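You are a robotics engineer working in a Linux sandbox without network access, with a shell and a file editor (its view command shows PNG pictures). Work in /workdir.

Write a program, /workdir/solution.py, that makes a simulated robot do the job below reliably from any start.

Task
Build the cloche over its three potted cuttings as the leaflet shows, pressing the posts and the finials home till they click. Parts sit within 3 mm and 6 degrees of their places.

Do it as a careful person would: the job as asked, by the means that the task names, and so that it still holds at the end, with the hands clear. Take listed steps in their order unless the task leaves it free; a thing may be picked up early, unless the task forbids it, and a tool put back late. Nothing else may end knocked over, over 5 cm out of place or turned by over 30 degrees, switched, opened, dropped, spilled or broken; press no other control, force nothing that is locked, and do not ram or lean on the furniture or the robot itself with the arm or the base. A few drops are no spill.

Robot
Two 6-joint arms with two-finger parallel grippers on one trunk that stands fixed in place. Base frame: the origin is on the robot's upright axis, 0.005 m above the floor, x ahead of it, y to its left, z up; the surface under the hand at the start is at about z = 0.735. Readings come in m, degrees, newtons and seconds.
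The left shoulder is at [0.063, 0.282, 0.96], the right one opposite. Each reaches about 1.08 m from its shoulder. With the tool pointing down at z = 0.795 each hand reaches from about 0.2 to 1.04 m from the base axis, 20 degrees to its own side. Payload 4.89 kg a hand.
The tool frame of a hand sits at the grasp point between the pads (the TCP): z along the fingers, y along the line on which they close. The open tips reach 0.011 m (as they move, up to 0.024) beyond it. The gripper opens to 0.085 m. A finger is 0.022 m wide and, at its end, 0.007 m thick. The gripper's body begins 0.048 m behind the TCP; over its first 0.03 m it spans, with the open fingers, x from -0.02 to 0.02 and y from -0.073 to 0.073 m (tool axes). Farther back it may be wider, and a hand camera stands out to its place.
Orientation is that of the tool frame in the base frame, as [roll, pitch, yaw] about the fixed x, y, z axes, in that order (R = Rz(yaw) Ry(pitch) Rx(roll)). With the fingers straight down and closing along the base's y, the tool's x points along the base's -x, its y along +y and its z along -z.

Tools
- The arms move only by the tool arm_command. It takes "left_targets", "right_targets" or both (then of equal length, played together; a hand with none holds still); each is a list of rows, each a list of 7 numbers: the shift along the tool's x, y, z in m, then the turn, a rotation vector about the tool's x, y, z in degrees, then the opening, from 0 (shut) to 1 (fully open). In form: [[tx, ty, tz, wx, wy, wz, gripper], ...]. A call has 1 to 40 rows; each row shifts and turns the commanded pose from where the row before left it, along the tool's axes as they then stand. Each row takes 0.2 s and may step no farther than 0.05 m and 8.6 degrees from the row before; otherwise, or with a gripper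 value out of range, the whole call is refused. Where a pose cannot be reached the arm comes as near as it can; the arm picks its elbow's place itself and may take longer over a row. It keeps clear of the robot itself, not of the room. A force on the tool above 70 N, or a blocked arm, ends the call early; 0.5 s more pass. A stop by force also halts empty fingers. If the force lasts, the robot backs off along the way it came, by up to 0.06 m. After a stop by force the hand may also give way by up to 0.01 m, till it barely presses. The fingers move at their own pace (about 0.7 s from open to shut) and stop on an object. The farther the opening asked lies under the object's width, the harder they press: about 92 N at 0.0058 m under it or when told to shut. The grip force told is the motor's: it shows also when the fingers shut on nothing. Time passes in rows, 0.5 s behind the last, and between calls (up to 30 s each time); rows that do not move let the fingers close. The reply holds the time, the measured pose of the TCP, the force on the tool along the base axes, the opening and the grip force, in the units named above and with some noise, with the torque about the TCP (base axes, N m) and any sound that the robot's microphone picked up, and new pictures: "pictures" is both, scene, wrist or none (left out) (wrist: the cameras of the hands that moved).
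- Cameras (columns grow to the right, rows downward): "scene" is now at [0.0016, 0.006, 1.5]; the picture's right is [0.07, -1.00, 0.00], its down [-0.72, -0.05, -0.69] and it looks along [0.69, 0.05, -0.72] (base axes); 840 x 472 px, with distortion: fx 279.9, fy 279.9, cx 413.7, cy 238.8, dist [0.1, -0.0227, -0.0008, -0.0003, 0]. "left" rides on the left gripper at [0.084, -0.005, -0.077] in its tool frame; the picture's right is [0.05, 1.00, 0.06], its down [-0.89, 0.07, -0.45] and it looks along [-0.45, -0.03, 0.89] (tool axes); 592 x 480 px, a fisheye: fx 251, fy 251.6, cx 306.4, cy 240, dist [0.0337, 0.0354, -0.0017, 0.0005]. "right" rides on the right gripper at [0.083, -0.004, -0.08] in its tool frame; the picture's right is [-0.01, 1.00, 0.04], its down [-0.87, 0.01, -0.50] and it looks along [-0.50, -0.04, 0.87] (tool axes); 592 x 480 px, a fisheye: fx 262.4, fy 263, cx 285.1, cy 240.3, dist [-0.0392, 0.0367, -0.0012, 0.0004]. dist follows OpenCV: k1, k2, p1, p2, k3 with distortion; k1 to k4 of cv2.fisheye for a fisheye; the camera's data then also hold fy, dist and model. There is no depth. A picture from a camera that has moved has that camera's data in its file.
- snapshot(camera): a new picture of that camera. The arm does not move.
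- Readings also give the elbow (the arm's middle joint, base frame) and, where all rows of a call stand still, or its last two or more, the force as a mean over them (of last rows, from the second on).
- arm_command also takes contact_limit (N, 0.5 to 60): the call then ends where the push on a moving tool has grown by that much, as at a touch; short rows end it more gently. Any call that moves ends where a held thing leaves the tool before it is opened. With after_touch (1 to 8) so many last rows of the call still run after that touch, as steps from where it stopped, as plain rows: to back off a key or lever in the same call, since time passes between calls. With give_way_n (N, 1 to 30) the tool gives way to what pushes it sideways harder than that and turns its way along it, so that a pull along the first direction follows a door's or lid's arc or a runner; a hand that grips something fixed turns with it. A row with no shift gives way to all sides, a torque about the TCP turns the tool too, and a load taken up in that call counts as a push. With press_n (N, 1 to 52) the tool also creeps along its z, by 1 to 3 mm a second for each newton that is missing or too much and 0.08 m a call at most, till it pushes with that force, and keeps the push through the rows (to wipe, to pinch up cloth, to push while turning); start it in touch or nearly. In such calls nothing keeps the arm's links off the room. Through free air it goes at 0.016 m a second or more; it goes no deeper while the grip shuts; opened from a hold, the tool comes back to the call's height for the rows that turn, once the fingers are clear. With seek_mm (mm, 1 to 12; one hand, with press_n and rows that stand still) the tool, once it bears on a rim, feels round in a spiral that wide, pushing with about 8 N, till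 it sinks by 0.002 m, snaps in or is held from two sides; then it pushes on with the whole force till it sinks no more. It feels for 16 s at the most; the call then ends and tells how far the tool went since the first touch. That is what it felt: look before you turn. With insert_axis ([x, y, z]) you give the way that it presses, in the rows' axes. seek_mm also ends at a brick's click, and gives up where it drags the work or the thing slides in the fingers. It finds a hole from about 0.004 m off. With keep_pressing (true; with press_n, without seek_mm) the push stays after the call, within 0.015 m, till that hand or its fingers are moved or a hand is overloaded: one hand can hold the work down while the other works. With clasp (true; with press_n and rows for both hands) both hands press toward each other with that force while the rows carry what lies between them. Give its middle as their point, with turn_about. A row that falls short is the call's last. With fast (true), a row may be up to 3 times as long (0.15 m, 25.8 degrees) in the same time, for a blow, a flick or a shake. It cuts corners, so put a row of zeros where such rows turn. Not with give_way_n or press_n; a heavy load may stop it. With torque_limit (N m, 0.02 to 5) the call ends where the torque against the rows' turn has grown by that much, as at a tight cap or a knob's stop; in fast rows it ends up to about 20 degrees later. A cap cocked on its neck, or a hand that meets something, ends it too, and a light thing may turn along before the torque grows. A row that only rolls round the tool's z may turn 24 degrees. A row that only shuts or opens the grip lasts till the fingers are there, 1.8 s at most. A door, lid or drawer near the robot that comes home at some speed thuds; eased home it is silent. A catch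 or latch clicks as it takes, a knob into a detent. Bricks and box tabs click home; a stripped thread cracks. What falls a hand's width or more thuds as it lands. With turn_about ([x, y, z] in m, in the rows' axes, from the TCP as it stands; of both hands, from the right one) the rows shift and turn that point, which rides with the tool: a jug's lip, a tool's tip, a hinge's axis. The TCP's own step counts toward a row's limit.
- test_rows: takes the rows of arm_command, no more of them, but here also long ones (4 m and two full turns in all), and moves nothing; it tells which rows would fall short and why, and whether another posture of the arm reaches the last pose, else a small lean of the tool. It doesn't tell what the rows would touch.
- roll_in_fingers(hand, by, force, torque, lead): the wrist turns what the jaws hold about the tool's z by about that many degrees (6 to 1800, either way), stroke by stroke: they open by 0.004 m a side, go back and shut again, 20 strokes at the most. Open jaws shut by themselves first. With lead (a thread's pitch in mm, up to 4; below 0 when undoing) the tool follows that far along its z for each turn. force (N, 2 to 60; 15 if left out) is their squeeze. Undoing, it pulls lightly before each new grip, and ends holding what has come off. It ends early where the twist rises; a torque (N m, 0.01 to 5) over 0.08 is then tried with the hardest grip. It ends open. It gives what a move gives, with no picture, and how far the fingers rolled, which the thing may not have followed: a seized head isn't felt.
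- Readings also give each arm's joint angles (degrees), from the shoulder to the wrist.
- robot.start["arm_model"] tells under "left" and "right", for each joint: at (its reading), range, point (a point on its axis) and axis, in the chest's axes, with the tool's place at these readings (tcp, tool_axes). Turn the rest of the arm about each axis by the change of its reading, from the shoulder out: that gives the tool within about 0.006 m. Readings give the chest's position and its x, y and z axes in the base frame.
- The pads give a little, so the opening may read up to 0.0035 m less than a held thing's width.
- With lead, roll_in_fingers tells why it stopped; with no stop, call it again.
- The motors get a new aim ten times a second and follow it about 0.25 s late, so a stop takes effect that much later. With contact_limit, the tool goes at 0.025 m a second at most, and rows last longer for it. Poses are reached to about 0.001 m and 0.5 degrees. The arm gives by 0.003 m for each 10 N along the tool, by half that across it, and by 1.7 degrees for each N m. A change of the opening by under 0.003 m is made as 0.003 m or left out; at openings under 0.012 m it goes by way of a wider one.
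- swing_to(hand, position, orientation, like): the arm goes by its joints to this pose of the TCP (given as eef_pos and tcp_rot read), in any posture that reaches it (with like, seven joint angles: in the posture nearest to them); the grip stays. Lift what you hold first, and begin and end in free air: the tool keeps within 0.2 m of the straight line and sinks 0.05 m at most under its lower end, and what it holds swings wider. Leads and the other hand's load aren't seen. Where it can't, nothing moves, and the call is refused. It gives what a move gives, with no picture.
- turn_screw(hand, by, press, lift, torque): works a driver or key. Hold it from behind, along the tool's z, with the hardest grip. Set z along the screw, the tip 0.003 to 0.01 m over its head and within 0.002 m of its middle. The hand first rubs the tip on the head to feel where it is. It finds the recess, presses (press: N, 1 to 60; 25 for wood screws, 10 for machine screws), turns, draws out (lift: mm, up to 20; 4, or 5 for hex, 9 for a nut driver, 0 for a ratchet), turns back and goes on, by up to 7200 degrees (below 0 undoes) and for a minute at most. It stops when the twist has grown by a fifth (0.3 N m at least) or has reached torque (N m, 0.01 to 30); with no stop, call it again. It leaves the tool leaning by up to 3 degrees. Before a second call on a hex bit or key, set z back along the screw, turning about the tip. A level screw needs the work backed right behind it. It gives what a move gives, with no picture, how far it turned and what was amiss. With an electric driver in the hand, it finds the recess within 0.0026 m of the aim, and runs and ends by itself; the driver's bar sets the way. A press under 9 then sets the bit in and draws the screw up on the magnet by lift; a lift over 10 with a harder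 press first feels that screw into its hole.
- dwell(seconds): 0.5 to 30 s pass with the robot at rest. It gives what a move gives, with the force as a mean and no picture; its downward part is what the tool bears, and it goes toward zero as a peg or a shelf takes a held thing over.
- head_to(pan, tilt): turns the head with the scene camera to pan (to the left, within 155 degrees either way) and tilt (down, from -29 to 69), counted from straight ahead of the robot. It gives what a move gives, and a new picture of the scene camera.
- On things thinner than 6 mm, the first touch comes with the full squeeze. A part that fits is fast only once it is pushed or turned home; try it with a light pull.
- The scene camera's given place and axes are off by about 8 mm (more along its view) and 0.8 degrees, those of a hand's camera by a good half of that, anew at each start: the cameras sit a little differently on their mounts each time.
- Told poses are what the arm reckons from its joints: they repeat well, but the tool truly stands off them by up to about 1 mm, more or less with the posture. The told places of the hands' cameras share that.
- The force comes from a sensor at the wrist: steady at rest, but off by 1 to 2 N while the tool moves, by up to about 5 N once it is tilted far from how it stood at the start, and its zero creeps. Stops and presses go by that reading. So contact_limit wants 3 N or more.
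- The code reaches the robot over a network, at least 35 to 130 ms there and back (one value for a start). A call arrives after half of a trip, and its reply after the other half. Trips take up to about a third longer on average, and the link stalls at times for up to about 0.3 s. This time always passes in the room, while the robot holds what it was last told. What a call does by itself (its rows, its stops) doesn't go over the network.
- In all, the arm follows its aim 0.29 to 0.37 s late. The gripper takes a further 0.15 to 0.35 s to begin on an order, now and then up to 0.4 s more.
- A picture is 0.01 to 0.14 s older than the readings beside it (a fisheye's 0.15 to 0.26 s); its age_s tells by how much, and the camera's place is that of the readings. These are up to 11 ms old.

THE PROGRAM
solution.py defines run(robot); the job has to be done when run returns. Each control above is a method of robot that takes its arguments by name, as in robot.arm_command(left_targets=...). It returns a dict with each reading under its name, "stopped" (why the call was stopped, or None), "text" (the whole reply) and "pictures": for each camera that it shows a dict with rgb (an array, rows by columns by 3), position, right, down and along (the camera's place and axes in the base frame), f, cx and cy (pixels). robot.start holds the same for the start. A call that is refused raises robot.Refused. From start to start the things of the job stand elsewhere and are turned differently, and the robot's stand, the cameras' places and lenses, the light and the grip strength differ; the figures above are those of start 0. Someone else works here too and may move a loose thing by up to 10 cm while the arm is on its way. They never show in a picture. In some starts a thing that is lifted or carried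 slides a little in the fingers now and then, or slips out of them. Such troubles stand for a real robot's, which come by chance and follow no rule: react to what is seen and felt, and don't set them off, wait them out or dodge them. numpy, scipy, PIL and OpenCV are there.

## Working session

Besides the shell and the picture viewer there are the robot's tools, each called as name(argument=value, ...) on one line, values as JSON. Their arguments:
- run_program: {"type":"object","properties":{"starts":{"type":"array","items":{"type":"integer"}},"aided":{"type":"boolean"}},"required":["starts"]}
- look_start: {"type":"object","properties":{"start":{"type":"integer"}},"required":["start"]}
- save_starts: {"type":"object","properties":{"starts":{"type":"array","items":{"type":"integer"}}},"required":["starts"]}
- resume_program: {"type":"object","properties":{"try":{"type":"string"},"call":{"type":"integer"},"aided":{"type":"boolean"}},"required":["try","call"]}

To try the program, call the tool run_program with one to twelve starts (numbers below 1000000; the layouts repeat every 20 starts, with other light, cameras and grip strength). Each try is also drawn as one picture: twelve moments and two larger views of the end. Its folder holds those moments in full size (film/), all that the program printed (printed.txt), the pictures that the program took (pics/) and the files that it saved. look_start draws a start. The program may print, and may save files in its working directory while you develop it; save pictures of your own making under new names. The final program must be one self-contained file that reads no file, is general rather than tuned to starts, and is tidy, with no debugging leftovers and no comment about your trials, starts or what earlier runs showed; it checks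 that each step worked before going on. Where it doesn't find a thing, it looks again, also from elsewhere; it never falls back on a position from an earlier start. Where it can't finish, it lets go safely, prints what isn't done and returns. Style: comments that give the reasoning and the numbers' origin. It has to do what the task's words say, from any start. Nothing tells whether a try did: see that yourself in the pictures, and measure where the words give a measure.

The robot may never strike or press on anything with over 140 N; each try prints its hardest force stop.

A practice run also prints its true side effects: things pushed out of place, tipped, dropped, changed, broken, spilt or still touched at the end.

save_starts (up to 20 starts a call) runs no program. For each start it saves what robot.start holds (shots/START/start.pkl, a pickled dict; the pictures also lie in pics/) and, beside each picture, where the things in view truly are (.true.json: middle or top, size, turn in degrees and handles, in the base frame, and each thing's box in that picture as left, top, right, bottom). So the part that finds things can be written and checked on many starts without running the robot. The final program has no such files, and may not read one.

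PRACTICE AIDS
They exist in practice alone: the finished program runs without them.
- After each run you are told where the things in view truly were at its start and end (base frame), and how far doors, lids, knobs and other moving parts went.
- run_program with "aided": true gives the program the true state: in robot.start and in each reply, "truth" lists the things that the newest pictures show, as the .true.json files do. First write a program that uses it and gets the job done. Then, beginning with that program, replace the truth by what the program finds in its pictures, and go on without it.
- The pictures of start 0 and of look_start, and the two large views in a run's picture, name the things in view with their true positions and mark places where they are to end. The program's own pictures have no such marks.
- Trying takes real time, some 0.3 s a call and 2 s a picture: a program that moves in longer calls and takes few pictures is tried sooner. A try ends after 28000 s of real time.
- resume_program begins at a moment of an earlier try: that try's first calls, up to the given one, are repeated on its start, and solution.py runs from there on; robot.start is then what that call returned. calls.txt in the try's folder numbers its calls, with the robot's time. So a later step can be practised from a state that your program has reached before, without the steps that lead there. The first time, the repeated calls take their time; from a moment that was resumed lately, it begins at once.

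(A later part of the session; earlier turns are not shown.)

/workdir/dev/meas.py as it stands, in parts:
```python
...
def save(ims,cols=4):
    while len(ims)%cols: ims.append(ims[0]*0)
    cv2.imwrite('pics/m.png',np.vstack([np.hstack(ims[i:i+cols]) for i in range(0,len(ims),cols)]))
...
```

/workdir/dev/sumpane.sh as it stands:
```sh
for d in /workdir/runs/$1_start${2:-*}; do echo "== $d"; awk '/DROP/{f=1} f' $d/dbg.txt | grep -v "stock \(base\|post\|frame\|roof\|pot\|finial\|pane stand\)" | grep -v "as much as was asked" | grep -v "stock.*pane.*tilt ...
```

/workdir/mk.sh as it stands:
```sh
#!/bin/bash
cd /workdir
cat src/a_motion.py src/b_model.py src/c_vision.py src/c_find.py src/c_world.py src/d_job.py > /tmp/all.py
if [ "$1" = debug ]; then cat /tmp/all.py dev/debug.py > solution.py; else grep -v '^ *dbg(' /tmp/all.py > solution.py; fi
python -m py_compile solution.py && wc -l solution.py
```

```bash
cd /workdir && bash dev/sumpane.sh 042 '*' 22
```

```text
== /workdir/runs/042_start201
 247 DROP short pane row 2 [606.8 279.8 959.7] from [602.2 304.3 737.2]
 269 stock short pane [641.7 313.1 737.2] 0.62 err [-4.7 -0.1 -0.2] yaw 0.4 tilt 5 BIG
 276 locate short pane True 0.73 moved [-0.1  0.1] err [-0.5  0.2 -0.2] yaw 0.5 tilt 2
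 280 grip short pane left 3.5 19.7 [-0.1 -0.  -0. ] [-0.3  0.   0. ] posture 0.46 -0 78 lean 2
 301 SET short pane True 0.7 err [0.3 0.5 0.4] yaw -0.2 tilt 0
 303 locate short pane True 0.69 moved [-0.2  0.8] err [-4.5 -0.9 -0.2] yaw 0.4 tilt 5 BIG
 322 SET short pane True 0.58 err [-0.4 -0.2  0.4] yaw -0.1 tilt 0
 324 locate long pane True 0.62 moved [6.8 0.6] err [-4.8 -0.4 -0.2] yaw 0.4 tilt 5 BIG
 332 DROP long pane row 1 [667.1 320.2 960.8] from [668.2 320.9 736.8]
 354 stock long pane [693.8 327.2 737.2] 0.53 err [ 3.2  0.8 -0.2] yaw 0.5 tilt 5 BIG
 357 locate long pane True 0.72 moved [0.1 0.1] err [ 3.1  0.7 -0.2] yaw 0.5 tilt 5 BIG
 386 SET long pane True 0.66 err [-0.6 -0.3  0.4] yaw -0.1 tilt 0
 392 locate long pane True 0.78 moved [ 0.2 -0.5] err [-0.8 -0.3 -0.3] yaw 0.6 tilt 5
 396 grip long pane left 3.5 20.2 [-0.4  0.3 -0. ] [-0. -0. -0.] posture 0.50 -1 81 lean 5
 399 held long pane 0.54 [0. 0. 0.] err [-0.7  0.8 -5.1] yaw 0.0 tilt 0 BIG
 408 touch long pane 5.89
 409 held long pane 0.56 [-0.  0. -0.] err [-0.1  0.7 -5.5] yaw -0.3 tilt 0 BIG
 411   wiggle 0.8 5.89 [-2.1  0.9  6. ] -0.06
 413 touch long pane 5.79
 415   wiggle 1.3 5.79 [-1.9  1.2  5.8] 0.06
 417 touch long pane 5.89
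 420 SET long pane True 0.64 err [-0.3 -0.   0.4] yaw -0.2 tilt 0
== /workdir/runs/042_start202
 272 DROP short pane row 1 [701.4 296.  970.1] from [701.1 296.2 740.7]
 301 locate short pane True 0.7 moved [ 0.7 -0.2] err [-0.5  0.6  0.1] yaw 0.2 tilt 5
 305 grip short pane left 4.1 67.1 [ 0.2  0.2 -0. ] [-0.1  0.  -0.1] posture 0.52 -1 70 lean 4
 316 touch short pane 2.94
 319 SET short pane True 0.58 err [-0.3  0.4  1.1] yaw 0.2 tilt 0
 325 locate short pane True 0.71 moved [-0.5 -0.4] err [-0.1  0.9  0.1] yaw 0.2 tilt 5
 329 grip short pane left 4.1 67.5 [ 0.4  0.6 -0. ] [-0.1  0.  -0.1] posture 0.55 -1 71 lean 4
 343 SET short pane True 0.57 err [-0.5 -0.4  1.1] yaw 0.0 tilt 0
 351 DROP long pane row 3 [729.1 242.9 968.8] from [766.5 318.6 740.7]
 396 SET long pane True 0.53 err [ 0.1 -0.9  1.1] yaw 0.2 tilt 0
 402 locate long pane True 0.72 moved [-0.1 -0.2] err [-0.5  0.3  0.2] yaw 0.1 tilt 3
 406 grip long pane left 4.1 67.1 [ 0.5  0.4 -0. ] [0.  0.  0.2] posture 0.64 0 74 lean 2
 424 SET long pane True 0.56 err [-0.5  0.7  1.1] yaw 0.2 tilt 0
== /workdir/runs/042_start203
 230 DROP short pane row 7 [663.  246.9 972.7] from [593.7 336.6 743.1]
 252 FALLEN short acrylic pane [696. 252. 803.] z [ -0.1 135.9] tilt 71
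 252 stock short pane [655.8 280.4 785.1] 0.77 err [-0.   1.1  0.4] yaw -21.7 tilt 71
 252 stock long pane [631.1 357.  743.1] 0.56 err [-4.1 -2.   0.9] yaw -0.2 tilt 5 BIG
 259 locate short pane True 0.75 moved [-0.   0.4] err [-0.1  0.8 -0. ] yaw -21.7 tilt 71
 264 grip short pane left 4.1 23.5 [ 0.6 -0.3 -0. ] [-0.1  0.  -0.5] posture 0.75 -8 32 lean 27
 267 locate long pane True 0.51 moved [ 0.6 -0.3] err [-4.8 -1.4  0.9] yaw -0.3 tilt 5 BIG
 267 locate pane stand True 0.69 moved [ 0.2 -0.6] 
 289 held short pane 0.72 [-0.  0.  0.] err [0.3 0.1 0.5] yaw 0.0 tilt 1
 299 SET short pane True 0.7 err [-0.6  0.6  0.6] yaw 0.3 tilt 0
 305 locate short pane True 0.71 moved [0.5 1.3] err [-0.4 -0.   0.8] yaw -0.2 tilt 5
 309 grip short pane left 4.1 23.2 [-0.1  0.4 -0. ] [-0.2  0.  -0.1] posture 0.44 -2 66 lean 4
 327 SET short pane True 0.81 err [ 0.3 -0.3  0.6] yaw 0.2 tilt 0
 329 locate long pane True 0.71 moved [-0.5  0.8] err [-4.3 -2.2  0.9] yaw -0.4 tilt 5 BIG
 352 SET long pane True 0.53 err [-0.2  0.9  0.6] yaw 0.3 tilt 0
 354 locate long pane True 0.61 moved [5.3 3.8] err [-4.2 -1.5  0.9] yaw 0.6 tilt 5 BIG
 362 DROP long pane row 2 [670.5 333.8 972.7] from [655.7 370.2 742.9]
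 391 locate long pane True 0.71 moved [0.3 0.1] err [-0.2  0.9  0.8] yaw 0.3 tilt 5
 395 grip long pane left 4.1 23.1 [ 0.2 -0.1 -0. ] [-0.3  0.  -0.3] posture 0.48 -1 70 lean 5
 398 held long pane 0.53 [-0.  0.  0.] err [-0.8 -0.2  0.6] yaw 0.2 tilt 1
 413 SET long pane True 0.53 err [ 0.5 -0.7  0.6] yaw 0.4 tilt 0
== /workdir/runs/042_start205
 244 DROP short pane row 7 [740.4 137.1 976.4] from [701.6 369.8 746.2]
 266 FALLEN short acrylic pane [730. 361. 817.] z [ 28.8 128.8] tilt 159
 266 stock short pane MISSING
 266 stock long pane [744.4 377.9 746.2] 0.48 err [-4.4 -0.9 -0.2] yaw 0.3 tilt 5 BIG
 266 SETBACK the short pane is not to be seen
 286 FALLEN short acrylic pane [730. 361. 817.] z [ 28.8 128.8] tilt 159
 286 stock short pane MISSING
 286 stock long pane [744.  377.1 746.2] 0.5 err [-4.  -0.1 -0.2] yaw 0.4 tilt 5 BIG
 286 SETBACK the short pane is not to be seen
 306 FALLEN short acrylic pane [730. 361. 817.] z [ 28.8 128.8] tilt 159
 306 stock short pane [ 782.8 -115.5  778.5] 0.61 err [-223.9  292.9   34.1] yaw -2.7 tilt 0 BIG
 306 stock long pane [744.  377.  746.2] 0.43 err [-4.   0.  -0.2] yaw 0.4 tilt 5 BIG
 306 SETBACK no hand can take the short pane to its place
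 326 stock short pane MISSING
 326 stock long pane [744.5 378.  746.2] 0.52 err [-4.5 -1.  -0.2] yaw 0.3 tilt 5 BIG
 326 SETBACK the short pane is not to be seen
 346 FALLEN short acrylic pane [730. 361. 817.] z [ 28.8 128.8] tilt 159
 346 stock short pane MISSING
 346 stock long pane [744.3 377.1 746.2] 0.49 err [-4.3 -0.1 -0.2] yaw 0.4 tilt 5 BIG
 346 SETBACK the short pane is not to be seen
 366 FALLEN short acrylic pane [730. 361. 817.] z [ 28.8 128.8] tilt 159
 366 stock short pane [ 782.8 -114.8  777.6] 0.58 err [-226.2  292.    38.3] yaw -5.1 tilt 0 BIG
== /workdir/runs/042_start208
 263 DROP short pane row 7 [724.8 206.3 984.3] from [748.2 288.7 756.4]
 285 FALLEN short acrylic pane [683. 268. 780.] z [22.5 39.5] tilt 96
 285 stock short pane [637.2 292.8 773.2] 0.76 err [-0.2 -0.3  1.2] yaw 0.1 tilt 96
 292 locate short pane True 0.79 moved [0.4 0. ] err [-0.5 -0.4  0.6] yaw 0.0 tilt 96
 297 grip short pane left 4.0 25.3 [ 1.9 -0.  -0. ] [ 0.1 -0.  -0. ] posture 0.56 40 46 lean 46
 300 held short pane 0.64 [ 0. -0. -0.] err [-1.5 -3.8 -3.4] yaw -0.5 tilt 1 BIG
 300 locate pane stand True 0.7 moved [0.4 0.1] 
 313 touch short pane 4.04
 314 held short pane 0.54 [ 0. -0.  0.] err [-2.3 -3.3 -3.5] yaw -0.2 tilt 1 BIG
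 316   wiggle 0.8 4.16 [-1.1  0.   7.1] 0.1
 318 touch short pane 3.74
 320   wiggle 1.3 3.95 [-1.1 -0.7  6.8] 0.08
 322 touch short pane 3.63
 352 SET short pane True 0.66 err [-0.2 -0.6  0.4] yaw -0.2 tilt 0
 360 DROP long pane row 7 [775.1 215.2 984.1] from [781.2 277.2 756.4]
 382 FALLEN long acrylic pane [667. 276. 778.] z [22.5 37.5] tilt 95
 382 stock long pane [717.9 263.5 781.7] 0.76 err [-0.3 -0.3  0.9] yaw 0.2 tilt 95
 382 stock long pane [822.3 263.6 756.4] 0.52 err [-4.3  1.4  0.6] yaw 0.1 tilt 5 BIG
 385 locate long pane True 0.84 moved [-0.6 -0.1] err [-3.7  1.5  0.6] yaw -0.0 tilt 5 BIG
 407 SET long pane True 0.58 err [-1.1 -0.3  0.4] yaw -0.1 tilt 0
 413 locate long pane True 0.79 moved [-3.3  1.3] err [-0.   0.   0.7] yaw -0.5 tilt 95
 418 grip long pane left 4.0 25.3 [0.7 0.4 0. ] [-0.9 -0.   0. ] posture 0.72 26 -103 lean 57
== /workdir/runs/042_start210
 238 DROP short pane row 5 [751.  207.2 969.1] from [773.6 268.7 738.9]
 283 SET short pane True 0.87 err [-1.2 -0.3  0.7] yaw -0.3 tilt 0
 307 SET short pane True 0.67 err [-0.8 -0.2  0.7] yaw -0.5 tilt 0
 316 SLIDE long pane 0.5 [ -0.    0.  -18.2] err [-1.4  0.6 -0.7] yaw 0.3 tilt 0
 330 SET long pane True 0.69 err [-0.3  0.1  0.7] yaw -0.4 tilt 0
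 338 DROP long pane row 3 [867.4 228.8 969.2] from [875.9 248.1 738.9]
 360 FALLEN long acrylic pane [930. 231. 750.] z [ 0.2 39.2] tilt 109
 360 stock long pane [980.2 223.5 733.5] 0.68 err [-0.6 -0.4 -0.9] yaw 0.0 tilt 109
 367 locate long pane True 0.67 moved [ 0.2 -0.1] err [-0.9 -0.2  0.5] yaw -0.0 tilt 109
 372 grip long pane left 4.0 28.9 [-0.5  0.2 -0. ] [-0.1  0.   0.1] posture 0.59 30 -74 lean 57
 375 held long pane 0.63 [ 0.  0. -0.] err [ 0.3 -1.2 -0.4] yaw 0.3 tilt 179
 375 locate pane stand True 0.71 moved [-0.7 -0. ] 
 392 locate long pane True 0.71 moved [ 0.2 -1.9] err [ 0.2 -0.3  0.1] yaw 0.4 tilt 180
 399 held long pane 0.67 [ 0.  0. -0.] err [-1.   0.9  0.1] yaw -0.3 tilt 180
 415 SET long pane True 0.57 err [ 0.3 -0.3  0.7] yaw -0.4 tilt 180
== /workdir/runs/042_start213
 261 DROP short pane row 7 [703.6  19.9 969.1] from [ 787.2 -207.2  742.8]
 284 FALLEN short acrylic pane [752. -87. 738.] z [1. 5.] tilt 90
 284 stock short pane [ 799.8 -107.7  735.1] 0.67 err [0.3 1.4 2.3] yaw -0.2 tilt 90
 284 stock long pane [ 826.9 -198.1  742.8] 0.42 err [-3.9 -0.9  1.2] yaw 0.3 tilt 5 BIG
 284 SETBACK no hand can take the short pane to its place
 304 stock short pane [ 799.8 -107.   736.2] 0.7 err [0.3 0.9 1.2] yaw -0.3 tilt 90
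 304 stock long pane [ 827.  -197.4  742.8] 0.52 err [-4.  -1.6  1.2] yaw 0.5 tilt 5 BIG
 304 SETBACK no hand can take the short pane to its place
 324 stock short pane [ 800.6 -106.9  733.7] 0.66 err [-0.4  1.   2.9] yaw -0.6 tilt 90 BIG
 324 stock long pane [ 826.9 -198.1  742.8] 0.48 err [-3.9 -0.9  1.2] yaw 0.7 tilt 5 BIG
 324 SETBACK no hand can take the short pane to its place
 344 stock short pane [ 799.9 -107.5  735.4] 0.65 err [0.2 1.2 2.1] yaw -0.2 tilt 90
 344 SETBACK no hand can take the short pane to its place
 364 stock short pane [ 799.9 -106.8  736.3] 0.71 err [0.3 0.7 1.2] yaw -0.4 tilt 90
 364 SETBACK no hand can take the short pane to its place
 384 stock short pane [ 800.5 -106.6  737.2] 0.66 err [-0.3  0.6  1. ] yaw -0.5 tilt 90
 384 SETBACK no hand can take the short pane to its place
 404 stock short pane [ 799.8 -107.5  737.5] 0.67 err [0.3 1.3 0.7] yaw -0.2 tilt 90
 404 SETBACK no hand can take the short pane to its place
 424 stock short pane [ 799.9 -106.9  736.5] 0.71 err [0.3 0.7 1.1] yaw -0.3 tilt 90
 424 SETBACK no hand can take the short pane to its place
== /workdir/runs/042_start216
 242 DROP short pane row 4 [841.9 228.8 963.1] from [876.9 333.2 739.3]
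 271 locate short pane True 0.76 moved [-0.6 -0.5] err [-0.3  1.1  0.6] yaw -0.2 tilt 2
 275 grip short pane left 3.6 68.4 [-0.4 -0.1 -0. ] [-0.1 -0.  -0. ] posture 0.72 0 -90 lean 2
 289 SET short pane True 0.67 err [-0.7  1.1  0.9] yaw 0.1 tilt 0
 297 DROP long pane row 2 [900.4 335.5 963. ] from [909.6 335.1 739.3]
 326 locate long pane True 0.75 moved [ 0.4 -0.1] err [-0.8  1.5  0.5] yaw -0.1 tilt 5
 330 grip long pane left 3.6 69.0 [ 0.2 -0.2 -0. ] [-0.2 -0.   0. ] posture 0.74 -0 90 lean 5
 347 SET long pane True 0.58 err [0.5 1.3 0.9] yaw 0.2 tilt 0
 353 grip long pane left 3.6 68.2 [-0.  -0.3 -0. ] [-0.3  0.  -0.1] posture 0.80 8 93 lean 8
 366 SET long pane True 0.51 err [-0.3  1.6  0.9] yaw 0.2 tilt 0
```

```bash
cd /workdir && ./mk.sh && cp solution.py final_v4.py && rm -rf /tmp/src_v7 && cp -r src /tmp/src_v7 && grep -n "dbg\|truth\|pickle\|open(" solution.py; awk 'length>100' solution.py; ls runs | sed 's/.*start//' | sort -n | uniq | tail -5
```

```text
1983 solution.py
242
243
247
251
254
```

run_program(starts=[260,261,262,263,264,265,266,267,268,269])

```text
start 260: the program ran to its end; ended at 919 s after 480 calls; force stops 0; side effects: none; picture: runs/043_start260/film.png
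truly, at the start (base frame, m): cloche base middle [0.727, 0.09, 0.747], turned -74.0 degrees; potted coleus cutting middle [0.866, 0.036, 0.776], turned -39.0 degrees; potted coleus cutting middle [0.569, 0.085, 0.776], turned -111.0 degrees; potted coleus cutting middle [0.865, -0.049, 0.776], turned -126.0 degrees; short acrylic pane middle [0.693, 0.383, 0.793], turned 55.0 degrees; short acrylic pane middle [0.72, 0.364, 0.793], turned 55.0 degrees; long acrylic pane middle [0.748, 0.345, 0.793], turned 55.0 degrees; long acrylic pane middle [0.775, 0.326, 0.793], turned 55.0 degrees; cloche top frame middle [0.685, -0.192, 0.742], turned -68.0 degrees; cloche roof middle [0.952, -0.165, 0.773], turned -172.0 degrees; grooved post middle [0.602, 0.443, 0.806], turned 163.0 degrees; grooved post middle [0.596, 0.396, 0.806], turned 167.0 degrees; grooved post middle [0.589, 0.35, 0.806], turned -126.0 degrees; grooved post middle [0.582, 0.304, 0.806], turned 105.0 degrees; brass finial middle [0.557, -0.197, 0.742], turned -154.0 degrees; brass finial middle [0.777, -0.431, 0.742], turned -10.0 degrees
truly, at the end (base frame, m): cloche base middle [0.727, 0.09, 0.747], turned -74.0 degrees; potted coleus cutting middle [0.714, 0.136, 0.784], turned -128.0 degrees; potted coleus cutting middle [0.741, 0.043, 0.784], turned -140.0 degrees; potted coleus cutting middle [0.726, 0.09, 0.784], turned 100.0 degrees; short acrylic pane middle [0.749, 0.009, 0.81], turned 16.0 degrees; short acrylic pane middle [0.705, 0.171, 0.81], turned 16.0 degrees; long acrylic pane middle [0.673, 0.075, 0.81], turned -75.0 degrees; long acrylic pane middle [0.781, 0.106, 0.81], turned -74.0 degrees; cloche top frame middle [0.727, 0.09, 0.869], turned 106.0 degrees; cloche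 roof middle [0.726, 0.09, 0.906], turned -74.0 degrees; grooved post middle [0.696, -0.006, 0.809], turned 105.0 degrees; grooved post middle [0.65, 0.156, 0.809], turned 106.0 degrees; grooved post middle [0.804, 0.024, 0.809], turned -164.0 degrees; grooved post middle [0.758, 0.186, 0.809], turned -165.0 degrees; brass finial middle [0.706, 0.162, 0.94], turned -14.0 degrees; brass finial middle [0.746, 0.018, 0.94], turned 55.0 degrees
Setback: the finial is not where it was.
The cloche is built.

start 261: the program ran to its end; ended at 910 s after 493 calls; force stops 0; side effects: none; picture: runs/043_start261/film.png
truly, at the start (base frame, m): cloche base middle [0.64, 0.061, 0.742], turned -74.0 degrees; potted coleus cutting middle [0.509, 0.057, 0.771], turned 30.0 degrees; potted coleus cutting middle [0.832, 0.034, 0.771], turned 126.0 degrees; potted coleus cutting middle [0.688, -0.358, 0.771], turned -86.0 degrees; short acrylic pane middle [0.602, 0.304, 0.787], turned -76.0 degrees; short acrylic pane middle [0.634, 0.312, 0.787], turned 104.0 degrees; long acrylic pane middle [0.666, 0.32, 0.787], turned 104.0 degrees; long acrylic pane middle [0.699, 0.328, 0.787], turned 104.0 degrees; cloche top frame middle [0.581, -0.207, 0.737], turned -102.0 degrees; cloche roof middle [0.792, -0.191, 0.768], turned -173.0 degrees; grooved post middle [0.519, 0.365, 0.8], turned -102.0 degrees; grooved post middle [0.516, 0.319, 0.8], turned 134.0 degrees; grooved post middle [0.513, 0.273, 0.8], turned -68.0 degrees; grooved post middle [0.51, 0.227, 0.8], turned -151.0 degrees; brass finial middle [0.579, -0.37, 0.738], turned 144.0 degrees; brass finial middle [0.529, -0.045, 0.738], turned -60.0 degrees
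truly, at the end (base frame, m): cloche base middle [0.64, 0.061, 0.742], turned -74.0 degrees; potted coleus cutting middle [0.653, 0.016, 0.779], turned -74.0 degrees; potted coleus cutting middle [0.627, 0.107, 0.779], turned 68.0 degrees; potted coleus cutting middle [0.64, 0.063, 0.779], turned 20.0 degrees; short acrylic pane middle [0.617, 0.142, 0.804], turned 16.0 degrees; short acrylic pane middle [0.664, -0.018, 0.804], turned -164.0 degrees; long acrylic pane middle [0.587, 0.046, 0.804], turned 106.0 degrees; long acrylic pane middle [0.694, 0.077, 0.804], turned 106.0 degrees; cloche top frame middle [0.641, 0.062, 0.863], turned -74.0 degrees; cloche roof middle [0.641, 0.063, 0.9], turned -73.0 degrees; grooved post middle [0.563, 0.126, 0.803], turned -164.0 degrees; grooved post middle [0.67, 0.157, 0.803], turned 106.0 degrees; grooved post middle [0.61, -0.034, 0.803], turned 16.0 degrees; grooved post middle [0.717, -0.003, 0.803], turned -164.0 degrees; brass finial middle [0.619, 0.133, 0.934], turned -77.0 degrees; brass finial middle [0.662, -0.008, 0.934], turned 39.0 degrees
The cloche is built.

start 262: the program ran to its end; ended at 861 s after 465 calls; force stops 0; side effects: none; picture: runs/043_start262/film.png
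truly, at the start (base frame, m): cloche base middle [0.69, 0.075, 0.746], turned -70.0 degrees; potted coleus cutting middle [0.527, 0.167, 0.777], turned 39.0 degrees; potted coleus cutting middle [0.815, 0.054, 0.777], turned -98.0 degrees; potted coleus cutting middle [0.517, 0.091, 0.777], turned -38.0 degrees; short acrylic pane middle [0.667, 0.284, 0.794], turned 109.0 degrees; short acrylic pane middle [0.7, 0.296, 0.794], turned 109.0 degrees; long acrylic pane middle [0.733, 0.307, 0.794], turned 109.0 degrees; long acrylic pane middle [0.766, 0.318, 0.794], turned 109.0 degrees; cloche top frame middle [0.643, -0.184, 0.74], turned -81.0 degrees; cloche roof middle [0.84, -0.139, 0.773], turned -95.0 degrees; grooved post middle [0.509, 0.387, 0.807], turned 41.0 degrees; grooved post middle [0.51, 0.339, 0.807], turned -1.0 degrees; grooved post middle [0.512, 0.29, 0.807], turned -85.0 degrees; grooved post middle [0.513, 0.242, 0.807], turned -47.0 degrees; brass finial middle [0.784, -0.329, 0.741], turned -61.0 degrees; brass finial middle [0.633, -0.393, 0.741], turned 85.0 degrees
truly, at the end (base frame, m): cloche base middle [0.69, 0.075, 0.746], turned -70.0 degrees; potted coleus cutting middle [0.691, 0.074, 0.784], turned -107.0 degrees; potted coleus cutting middle [0.674, 0.122, 0.784], turned -139.0 degrees; potted coleus cutting middle [0.708, 0.027, 0.784], turned -168.0 degrees; short acrylic pane middle [0.661, 0.157, 0.811], turned -160.0 degrees; short acrylic pane middle [0.72, -0.007, 0.811], turned -160.0 degrees; long acrylic pane middle [0.745, 0.095, 0.811], turned 110.0 degrees; long acrylic pane middle [0.635, 0.055, 0.811], turned 110.0 degrees; cloche top frame middle [0.691, 0.074, 0.872], turned -70.0 degrees; cloche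 roof middle [0.691, 0.075, 0.912], turned -71.0 degrees; grooved post middle [0.666, -0.027, 0.81], turned 20.0 degrees; grooved post middle [0.606, 0.137, 0.81], turned -70.0 degrees; grooved post middle [0.775, 0.013, 0.81], turned 20.0 degrees; grooved post middle [0.715, 0.177, 0.81], turned -70.0 degrees; brass finial middle [0.665, 0.148, 0.947], turned 50.0 degrees; brass finial middle [0.717, 0.002, 0.947], turned -71.0 degrees
Setback: the finial is not where it was.
The cloche is built.

start 263: the program ran to its end; ended at 943 s after 487 calls; force stops 0; side effects: none; picture: runs/043_start263/film.png
truly, at the start (base frame, m): cloche base middle [0.702, 0.116, 0.749], turned -87.0 degrees; potted coleus cutting middle [0.513, 0.02, 0.779], turned -155.0 degrees; potted coleus cutting middle [0.485, 0.122, 0.779], turned -5.0 degrees; potted coleus cutting middle [0.491, -0.345, 0.779], turned 63.0 degrees; short acrylic pane middle [0.562, 0.32, 0.797], turned 118.0 degrees; short acrylic pane middle [0.593, 0.337, 0.797], turned 118.0 degrees; long acrylic pane middle [0.624, 0.354, 0.797], turned 118.0 degrees; long acrylic pane middle [0.655, 0.371, 0.797], turned 118.0 degrees; cloche top frame middle [0.535, -0.168, 0.743], turned -92.0 degrees; cloche roof middle [0.706, -0.212, 0.776], turned -106.0 degrees; grooved post middle [0.419, 0.384, 0.81], turned -47.0 degrees; grooved post middle [0.429, 0.336, 0.81], turned -134.0 degrees; grooved post middle [0.439, 0.288, 0.81], turned 82.0 degrees; grooved post middle [0.449, 0.24, 0.81], turned -116.0 degrees; brass finial middle [0.437, -0.21, 0.744], turned -108.0 degrees; brass finial middle [0.587, -0.323, 0.744], turned -16.0 degrees
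truly, at the end (base frame, m): cloche base middle [0.702, 0.116, 0.749], turned -87.0 degrees; potted coleus cutting middle [0.702, 0.115, 0.787], turned -137.0 degrees; potted coleus cutting middle [0.699, 0.166, 0.787], turned -76.0 degrees; potted coleus cutting middle [0.704, 0.066, 0.787], turned 171.0 degrees; short acrylic pane middle [0.697, 0.204, 0.814], turned -177.0 degrees; short acrylic pane middle [0.707, 0.028, 0.814], turned -177.0 degrees; long acrylic pane middle [0.643, 0.113, 0.814], turned 93.0 degrees; long acrylic pane middle [0.761, 0.118, 0.814], turned 93.0 degrees; cloche top frame middle [0.703, 0.116, 0.876], turned 93.0 degrees; cloche roof middle [0.703, 0.116, 0.916], turned -87.0 degrees; grooved post middle [0.756, 0.207, 0.813], turned 3.0 degrees; grooved post middle [0.766, 0.031, 0.813], turned -177.0 degrees; grooved post middle [0.639, 0.2, 0.813], turned 3.0 degrees; grooved post middle [0.648, 0.025, 0.813], turned -177.0 degrees; brass finial middle [0.708, 0.038, 0.951], turned -87.0 degrees; brass finial middle [0.699, 0.194, 0.951], turned 104.0 degrees
Setback: the right arm was stopped: stopped in row 9 (right hand): the held thing left the tool; the commanded pose is now the measured one.
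The cloche is built.

start 264: the program ran to its end; ended at 1103 s after 555 calls; force stops 0; side effects: none; picture: runs/043_start264/film.png
truly, at the start (base frame, m): cloche base middle [0.823, -0.025, 0.745], turned 10.0 degrees; potted coleus cutting middle [0.648, 0.059, 0.775], turned -119.0 degrees; potted coleus cutting middle [0.617, -0.034, 0.775], turned -80.0 degrees; potted coleus cutting middle [0.61, -0.089, 0.775], turned 45.0 degrees; short acrylic pane middle [0.929, -0.379, 0.792], turned -103.0 degrees; short acrylic pane middle [0.895, -0.372, 0.792], turned -103.0 degrees; long acrylic pane middle [0.862, -0.364, 0.792], turned -103.0 degrees; long acrylic pane middle [0.829, -0.356, 0.792], turned -103.0 degrees; cloche top frame middle [0.7, -0.271, 0.74], turned -106.0 degrees; cloche roof middle [0.891, 0.193, 0.771], turned 88.0 degrees; grooved post middle [0.632, 0.298, 0.805], turned 114.0 degrees; grooved post middle [0.65, 0.254, 0.805], turned 32.0 degrees; grooved post middle [0.667, 0.21, 0.805], turned 131.0 degrees; grooved post middle [0.685, 0.166, 0.805], turned 80.0 degrees; brass finial middle [0.636, -0.495, 0.74], turned 88.0 degrees; brass finial middle [0.715, -0.428, 0.74], turned -80.0 degrees
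truly, at the end (base frame, m): cloche base middle [0.737, -0.062, 0.745], turned -3.0 degrees; potted coleus cutting middle [0.689, -0.06, 0.783], turned -122.0 degrees; potted coleus cutting middle [0.787, -0.066, 0.783], turned -98.0 degrees; potted coleus cutting middle [0.738, -0.063, 0.783], turned -62.0 degrees; short acrylic pane middle [0.822, -0.066, 0.809], turned -92.0 degrees; short acrylic pane middle [0.652, -0.059, 0.809], turned -93.0 degrees; long acrylic pane middle [0.735, -0.119, 0.809], turned 177.0 degrees; long acrylic pane middle [0.739, -0.005, 0.809], turned 178.0 degrees; cloche top frame middle [0.738, -0.063, 0.869], turned 177.0 degrees; cloche roof middle [0.739, -0.063, 0.907], turned 177.0 degrees; grooved post middle [0.655, -0.002, 0.808], turned 87.0 degrees; grooved post middle [0.65, -0.115, 0.808], turned -3.0 degrees; grooved post middle [0.825, -0.009, 0.808], turned 87.0 degrees; brass finial middle [0.815, -0.067, 0.941], turned -71.0 degrees; brass finial middle [0.663, -0.06, 0.941], turned -115.0 degrees
Setback: the fingers shut to 0.0 mm on the roof.
Setback: the finial is not where it was.
The cloche is built.

start 265: the program ran to its end; ended at 889 s after 471 calls; force stops 0; side effects: none; picture: runs/043_start265/film.png
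truly, at the start (base frame, m): cloche base middle [0.651, 0.129, 0.751], turned 4.0 degrees; potted coleus cutting middle [0.484, 0.111, 0.782], turned -85.0 degrees; potted coleus cutting middle [0.839, 0.043, 0.782], turned 114.0 degrees; potted coleus cutting middle [0.672, -0.04, 0.782], turned 47.0 degrees; short acrylic pane middle [0.668, 0.364, 0.799], turned 100.0 degrees; short acrylic pane middle [0.702, 0.37, 0.799], turned 100.0 degrees; long acrylic pane middle [0.737, 0.376, 0.799], turned 100.0 degrees; long acrylic pane middle [0.772, 0.382, 0.799], turned 100.0 degrees; cloche top frame middle [0.556, -0.173, 0.745], turned -88.0 degrees; cloche roof middle [0.817, -0.202, 0.778], turned 100.0 degrees; grooved post middle [0.533, 0.444, 0.813], turned 113.0 degrees; grooved post middle [0.533, 0.395, 0.813], turned -38.0 degrees; grooved post middle [0.532, 0.346, 0.813], turned -165.0 degrees; grooved post middle [0.532, 0.298, 0.813], turned 34.0 degrees; brass finial middle [0.559, -0.35, 0.746], turned -28.0 degrees; brass finial middle [0.658, -0.122, 0.746], turned -146.0 degrees
truly, at the end (base frame, m): cloche base middle [0.65, 0.13, 0.751], turned 3.0 degrees; potted coleus cutting middle [0.6, 0.127, 0.789], turned -82.0 degrees; potted coleus cutting middle [0.7, 0.134, 0.789], turned 132.0 degrees; potted coleus cutting middle [0.65, 0.13, 0.789], turned 51.0 degrees; short acrylic pane middle [0.563, 0.125, 0.817], turned 93.0 degrees; short acrylic pane middle [0.738, 0.135, 0.817], turned 94.0 degrees; long acrylic pane middle [0.654, 0.072, 0.817], turned -176.0 degrees; long acrylic pane middle [0.647, 0.188, 0.817], turned -177.0 degrees; cloche top frame middle [0.65, 0.13, 0.878], turned 4.0 degrees; cloche roof middle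 [0.651, 0.13, 0.918], turned -176.0 degrees; grooved post middle [0.566, 0.066, 0.816], turned -176.0 degrees; grooved post middle [0.741, 0.077, 0.816], turned -87.0 degrees; grooved post middle [0.734, 0.194, 0.816], turned -176.0 degrees; grooved post middle [0.558, 0.183, 0.816], turned 3.0 degrees; brass finial middle [0.573, 0.124, 0.953], turned -176.0 degrees; brass finial middle [0.729, 0.135, 0.953], turned 64.0 degrees
Setback: the fingers shut to 0.0 mm on the finial.
The cloche is built.

start 266: the program ran to its end; ended at 887 s after 467 calls; force stops 0; side effects: none; picture: runs/043_start266/film.png
truly, at the start (base frame, m): cloche base middle [0.635, 0.025, 0.754], turned -75.0 degrees; potted coleus cutting middle [0.495, 0.114, 0.783], turned 47.0 degrees; potted coleus cutting middle [0.487, -0.03, 0.783], turned -75.0 degrees; potted coleus cutting middle [0.762, -0.122, 0.783], turned -23.0 degrees; short acrylic pane middle [0.602, 0.253, 0.8], turned 106.0 degrees; short acrylic pane middle [0.634, 0.262, 0.8], turned 106.0 degrees; long acrylic pane middle [0.667, 0.271, 0.8], turned 106.0 degrees; long acrylic pane middle [0.699, 0.28, 0.8], turned 106.0 degrees; cloche top frame middle [0.564, -0.253, 0.749], turned -82.0 degrees; cloche roof middle [0.793, -0.247, 0.78], turned -177.0 degrees; grooved post middle [0.48, 0.363, 0.813], turned 145.0 degrees; grooved post middle [0.501, 0.321, 0.813], turned 135.0 degrees; grooved post middle [0.521, 0.279, 0.813], turned -73.0 degrees; grooved post middle [0.542, 0.237, 0.813], turned 10.0 degrees; brass finial middle [0.69, -0.468, 0.75], turned -19.0 degrees; brass finial middle [0.609, -0.393, 0.75], turned -108.0 degrees
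truly, at the end (base frame, m): cloche base middle [0.636, 0.024, 0.754], turned -75.0 degrees; potted coleus cutting middle [0.649, -0.023, 0.791], turned 2.0 degrees; potted coleus cutting middle [0.624, 0.07, 0.791], turned -105.0 degrees; potted coleus cutting middle [0.635, 0.025, 0.791], turned 82.0 degrees; short acrylic pane middle [0.658, -0.057, 0.817], turned -165.0 degrees; short acrylic pane middle [0.614, 0.105, 0.817], turned -165.0 degrees; long acrylic pane middle [0.689, 0.039, 0.817], turned 105.0 degrees; long acrylic pane middle [0.582, 0.01, 0.817], turned 105.0 degrees; cloche top frame middle [0.636, 0.023, 0.875], turned -75.0 degrees; cloche roof middle [0.637, 0.023, 0.913], turned -75.0 degrees; grooved post middle [0.668, 0.119, 0.816], turned 105.0 degrees; grooved post middle [0.711, -0.043, 0.816], turned -165.0 degrees; grooved post middle [0.56, 0.09, 0.816], turned 15.0 degrees; grooved post middle [0.603, -0.072, 0.816], turned 15.0 degrees; brass finial middle [0.656, -0.049, 0.947], turned -75.0 degrees; brass finial middle [0.617, 0.094, 0.947], turned -74.0 degrees
Setback: the fingers met something on their way to the frame.
The cloche is built.

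start 267: the program ran to its end; ended at 939 s after 497 calls; force stops 0; side effects: none; picture: runs/043_start267/film.png
truly, at the start (base frame, m): cloche base middle [0.661, -0.076, 0.747], turned -99.0 degrees; potted coleus cutting middle [0.798, 0.094, 0.778], turned 125.0 degrees; potted coleus cutting middle [0.487, -0.081, 0.778], turned 114.0 degrees; potted coleus cutting middle [0.622, 0.104, 0.778], turned 10.0 degrees; short acrylic pane middle [0.666, 0.199, 0.795], turned 71.0 degrees; short acrylic pane middle [0.699, 0.187, 0.795], turned 71.0 degrees; long acrylic pane middle [0.733, 0.176, 0.795], turned 71.0 degrees; long acrylic pane middle [0.766, 0.165, 0.795], turned 71.0 degrees; cloche top frame middle [0.56, -0.332, 0.742], turned -84.0 degrees; cloche roof middle [0.733, -0.341, 0.774], turned -87.0 degrees; grooved post middle [0.555, 0.169, 0.809], turned 172.0 degrees; grooved post middle [0.548, 0.121, 0.809], turned -53.0 degrees; grooved post middle [0.541, 0.072, 0.809], turned 93.0 degrees; grooved post middle [0.535, 0.024, 0.809], turned -86.0 degrees; brass finial middle [0.478, -0.518, 0.743], turned -128.0 degrees; brass finial middle [0.601, -0.49, 0.743], turned -3.0 degrees
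truly, at the end (base frame, m): cloche base middle [0.659, -0.078, 0.747], turned -99.0 degrees; potted coleus cutting middle [0.668, -0.028, 0.786], turned 40.0 degrees; potted coleus cutting middle [0.651, -0.128, 0.786], turned 60.0 degrees; potted coleus cutting middle [0.658, -0.077, 0.786], turned 91.0 degrees; short acrylic pane middle [0.674, 0.009, 0.813], turned -9.0 degrees; short acrylic pane middle [0.645, -0.165, 0.813], turned -9.0 degrees; long acrylic pane middle [0.602, -0.068, 0.813], turned -99.0 degrees; long acrylic pane middle [0.717, -0.087, 0.813], turned -99.0 degrees; cloche top frame middle [0.66, -0.079, 0.874], turned -99.0 degrees; cloche roof middle [0.661, -0.079, 0.914], turned 80.0 degrees; grooved post middle [0.616, 0.018, 0.812], turned 81.0 degrees; grooved post middle [0.703, -0.174, 0.812], turned -10.0 degrees; grooved post middle [0.588, -0.155, 0.812], turned 81.0 degrees; grooved post middle [0.731, -0.001, 0.812], turned -99.0 degrees; brass finial middle [0.648, -0.156, 0.949], turned 20.0 degrees; brass finial middle [0.674, -0.002, 0.949], turned -99.0 degrees
Setback: the left arm was stopped: stopped in row 2 (left hand): the held thing left the tool; the commanded pose is now the measured one.
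The cloche is built.

start 268: the program ran to its end; ended at 921 s after 487 calls; force stops 0; side effects: none; picture: runs/043_start268/film.png
truly, at the start (base frame, m): cloche base middle [0.703, 0.064, 0.762], turned -95.0 degrees; potted coleus cutting middle [0.71, 0.484, 0.792], turned -76.0 degrees; potted coleus cutting middle [0.567, 0.004, 0.792], turned -133.0 degrees; potted coleus cutting middle [0.583, -0.35, 0.792], turned -106.0 degrees; short acrylic pane middle [0.716, 0.3, 0.809], turned 71.0 degrees; short acrylic pane middle [0.749, 0.288, 0.809], turned 71.0 degrees; long acrylic pane middle [0.781, 0.277, 0.809], turned 71.0 degrees; long acrylic pane middle [0.814, 0.265, 0.809], turned 71.0 degrees; cloche top frame middle [0.599, -0.197, 0.756], turned -104.0 degrees; cloche roof middle [0.776, -0.264, 0.788], turned 44.0 degrees; grooved post middle [0.603, 0.365, 0.823], turned -137.0 degrees; grooved post middle [0.601, 0.317, 0.823], turned 125.0 degrees; grooved post middle [0.599, 0.268, 0.823], turned 178.0 degrees; grooved post middle [0.596, 0.22, 0.823], turned 55.0 degrees; brass finial middle [0.519, -0.327, 0.757], turned 80.0 degrees; brass finial middle [0.843, 0.031, 0.757], turned -163.0 degrees
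truly, at the end (base frame, m): cloche base middle [0.701, 0.064, 0.762], turned -95.0 degrees; potted coleus cutting middle [0.705, 0.114, 0.8], turned -171.0 degrees; potted coleus cutting middle [0.7, 0.064, 0.8], turned 132.0 degrees; potted coleus cutting middle [0.695, 0.013, 0.8], turned 144.0 degrees; short acrylic pane middle [0.693, -0.023, 0.827], turned -5.0 degrees; short acrylic pane middle [0.708, 0.151, 0.827], turned -5.0 degrees; long acrylic pane middle [0.758, 0.059, 0.827], turned -95.0 degrees; long acrylic pane middle [0.642, 0.069, 0.827], turned -95.0 degrees; cloche top frame middle [0.701, 0.064, 0.888], turned -95.0 degrees; cloche roof middle [0.702, 0.065, 0.927], turned 85.0 degrees; grooved post middle [0.766, 0.146, 0.826], turned 85.0 degrees; grooved post middle [0.751, -0.028, 0.826], turned 85.0 degrees; grooved post middle [0.65, 0.156, 0.826], turned -5.0 degrees; grooved post middle [0.635, -0.018, 0.826], turned 85.0 degrees; brass finial middle [0.709, 0.142, 0.962], turned 33.0 degrees; brass finial middle [0.696, -0.012, 0.962], turned -102.0 degrees
The cloche is built.

start 269: the program ran to its end; ended at 962 s after 498 calls; force stops 0; side effects: none; picture: runs/043_start269/film.png
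truly, at the start (base frame, m): cloche base middle [0.824, -0.024, 0.759], turned -48.0 degrees; potted coleus cutting middle [0.636, 0.044, 0.788], turned 77.0 degrees; potted coleus cutting middle [0.674, -0.017, 0.788], turned 9.0 degrees; potted coleus cutting middle [0.664, -0.093, 0.788], turned -14.0 degrees; short acrylic pane middle [0.824, 0.204, 0.805], turned 123.0 degrees; short acrylic pane middle [0.853, 0.222, 0.805], turned 123.0 degrees; long acrylic pane middle [0.882, 0.241, 0.805], turned 123.0 degrees; long acrylic pane middle [0.91, 0.259, 0.805], turned 123.0 degrees; cloche top frame middle [0.67, -0.319, 0.753], turned -106.0 degrees; cloche roof middle [0.847, -0.411, 0.785], turned -26.0 degrees; grooved post middle [0.7, 0.284, 0.818], turned -7.0 degrees; grooved post middle [0.693, 0.238, 0.818], turned 63.0 degrees; grooved post middle [0.686, 0.191, 0.818], turned 144.0 degrees; grooved post middle [0.679, 0.144, 0.818], turned -145.0 degrees; brass finial middle [0.573, -0.429, 0.754], turned 24.0 degrees; brass finial middle [0.642, -0.555, 0.754], turned 17.0 degrees
truly, at the end (base frame, m): cloche base middle [0.715, -0.02, 0.759], turned -72.0 degrees; potted coleus cutting middle [0.715, -0.02, 0.796], turned -114.0 degrees; potted coleus cutting middle [0.731, -0.067, 0.796], turned -92.0 degrees; potted coleus cutting middle [0.699, 0.027, 0.796], turned -101.0 degrees; short acrylic pane middle [0.689, 0.061, 0.822], turned -162.0 degrees; short acrylic pane middle [0.742, -0.101, 0.822], turned -161.0 degrees; long acrylic pane middle [0.662, -0.038, 0.822], turned 108.0 degrees; long acrylic pane middle [0.77, -0.002, 0.822], turned 108.0 degrees; cloche top frame middle [0.716, -0.019, 0.882], turned -72.0 degrees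; cloche roof middle [0.717, -0.018, 0.92], turned 108.0 degrees; grooved post middle [0.634, 0.043, 0.821], turned -162.0 degrees; grooved post middle [0.688, -0.119, 0.821], turned 18.0 degrees; grooved post middle [0.742, 0.079, 0.821], turned 108.0 degrees; grooved post middle [0.796, -0.083, 0.821], turned -161.0 degrees; brass finial middle [0.693, 0.054, 0.954], turned -70.0 degrees; brass finial middle [0.741, -0.09, 0.954], turned 109.0 degrees
Setback: the fingers shut to 0.0 mm on the roof.
The cloche is built.
```

View /workdir/runs/043_start269/film.png

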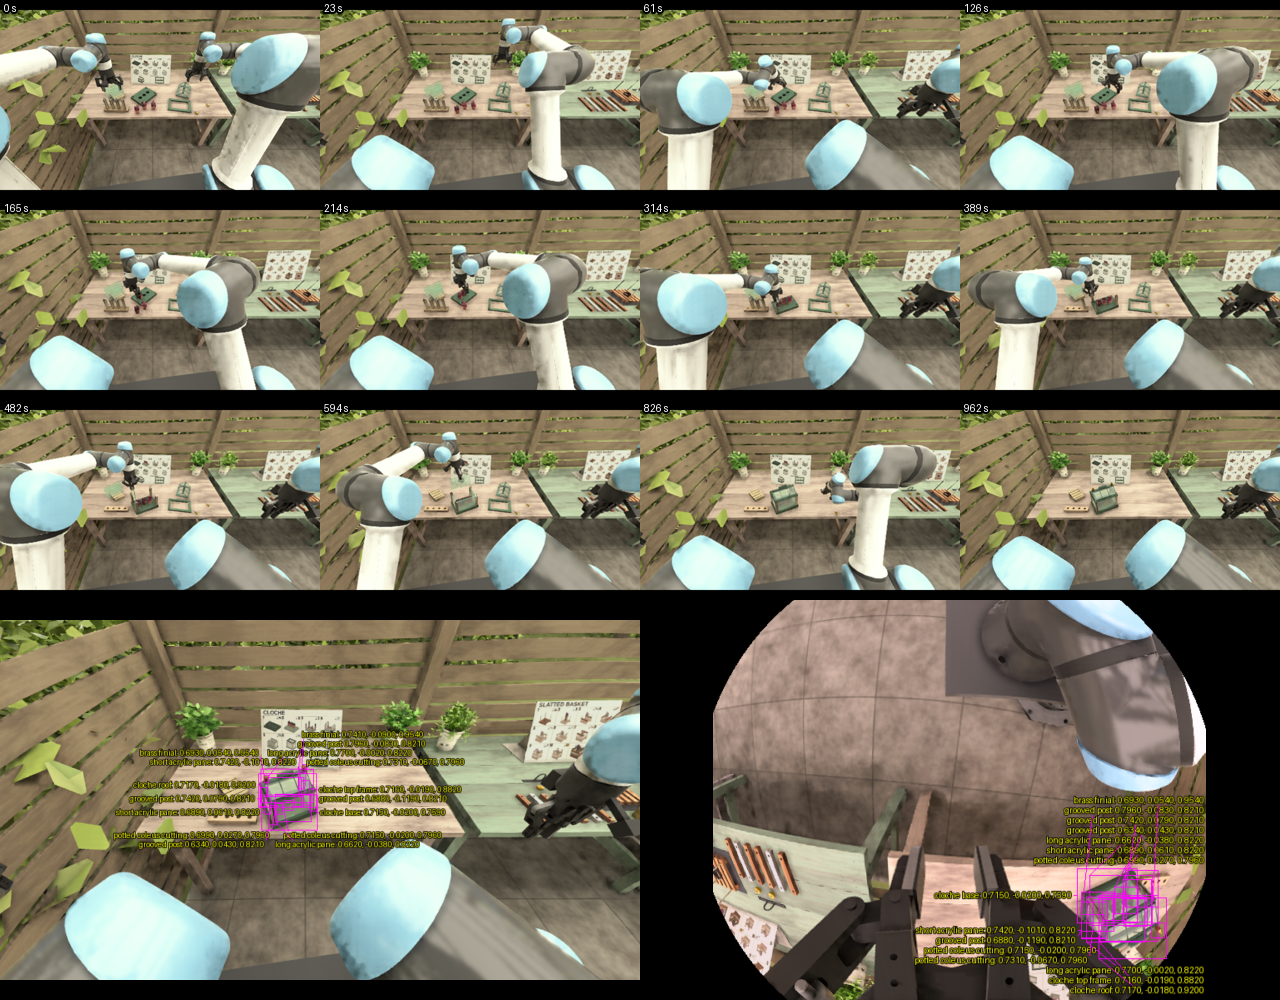

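```bash
cd /workdir && ls runs/043_start269 runs/043_start269/film; cat sum.py | head -30; head -5 runs/043_start269/calls.txt | cut -c1-200; cat runs/043_start269/printed.txt
```

```text
runs/043_start269:
calls.txt
film
film.png
pics
printed.txt
solution.py

runs/043_start269/film:
00_0s.png
01_23s.png
02_61s.png
03_126s.png
04_165s.png
05_214s.png
06_314s.png
07_389s.png
08_482s.png
09_594s.png
10_826s.png
11_962s.png
import json,pickle,numpy as np
def truth(s):
    T={}
    for c in ('scene','left','right'):
        for t in json.load(open(f'shots/{s}/pics/000_{c}.true.json'))['things']: T[tuple(t['centre'])]=t
    return list(T.values())
def rr(c): return '%2d/%2d'%(100*np.hypot(c[0]-.06,c[1]-.42),100*np.hypot(c[0]-.06,c[1]+.42))
for s in list(range(20))+[20,24,35]:
    T=truth(s); g=lambda n:[t for t in T if n in t['name']]
    b=g('base')[0]
    print(s,b['centre'][:2],b['yaw'],b['size'][0],rr(b['centre']),'pot',*[rr(t['centre']) for t in g('potted')],'pane',rr(g('pane')[0]['centre']),rr(g('pane')[-1]['centre']),'fr',rr(g('frame')[0]['centre']),'roof',rr(g('roof')[0]['centre']),'fin',*[rr(t['centre']) for t in g('finial')])
1 3.4 s arm_command
2 5.7 s arm_command
3 5.8 s snapshot
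4 8.4 s arm_command
5 8.4 s snapshot
Setback: the fingers shut to 0.0 mm on the roof.
The cloche is built.
```

```bash
cd /workdir && ls runs/043_start260/pics | head -50 | tr '\n' ' '; python - <<'E'
from PIL import Image
import glob
fs=sorted(glob.glob('/workdir/runs/043_start269/pics/*.png'),key=lambda f:int(f.split('/')[-1].split('_')[0]))[3:23]
W=Image.new('RGB',(5*296,4*240))
for i,f in enumerate(fs): W.paste(Image.open(f).resize((296,240)),(i%5*296,i//5*240))
W.save('/tmp/survey269.png')
E
```

```text
000_left.json 000_left.png 000_right.json 000_right.png 000_scene.json 000_scene.png 004_left.json 004_left.png 006_left.json 006_left.png 009_left.json 009_left.png 011_left.json 011_left.png 015_right.json 015_right.png 018_right.json 018_right.png 020_right.json 020_right.png 023_right.json 023_right.png 025_right.json 025_right.png 028_right.json 028_right.png 030_right.json 030_right.png 033_right.json 033_right.png 035_right.json 035_right.png 038_right.json 038_right.png 042_left.json 042_left.png 045_left.json 045_left.png 047_left.json 047_left.png 050_left.json 050_left.png 052_left.json 052_left.png 055_left.json 055_left.png 058_left.json 058_left.png 060_left.json 060_left.png 
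```

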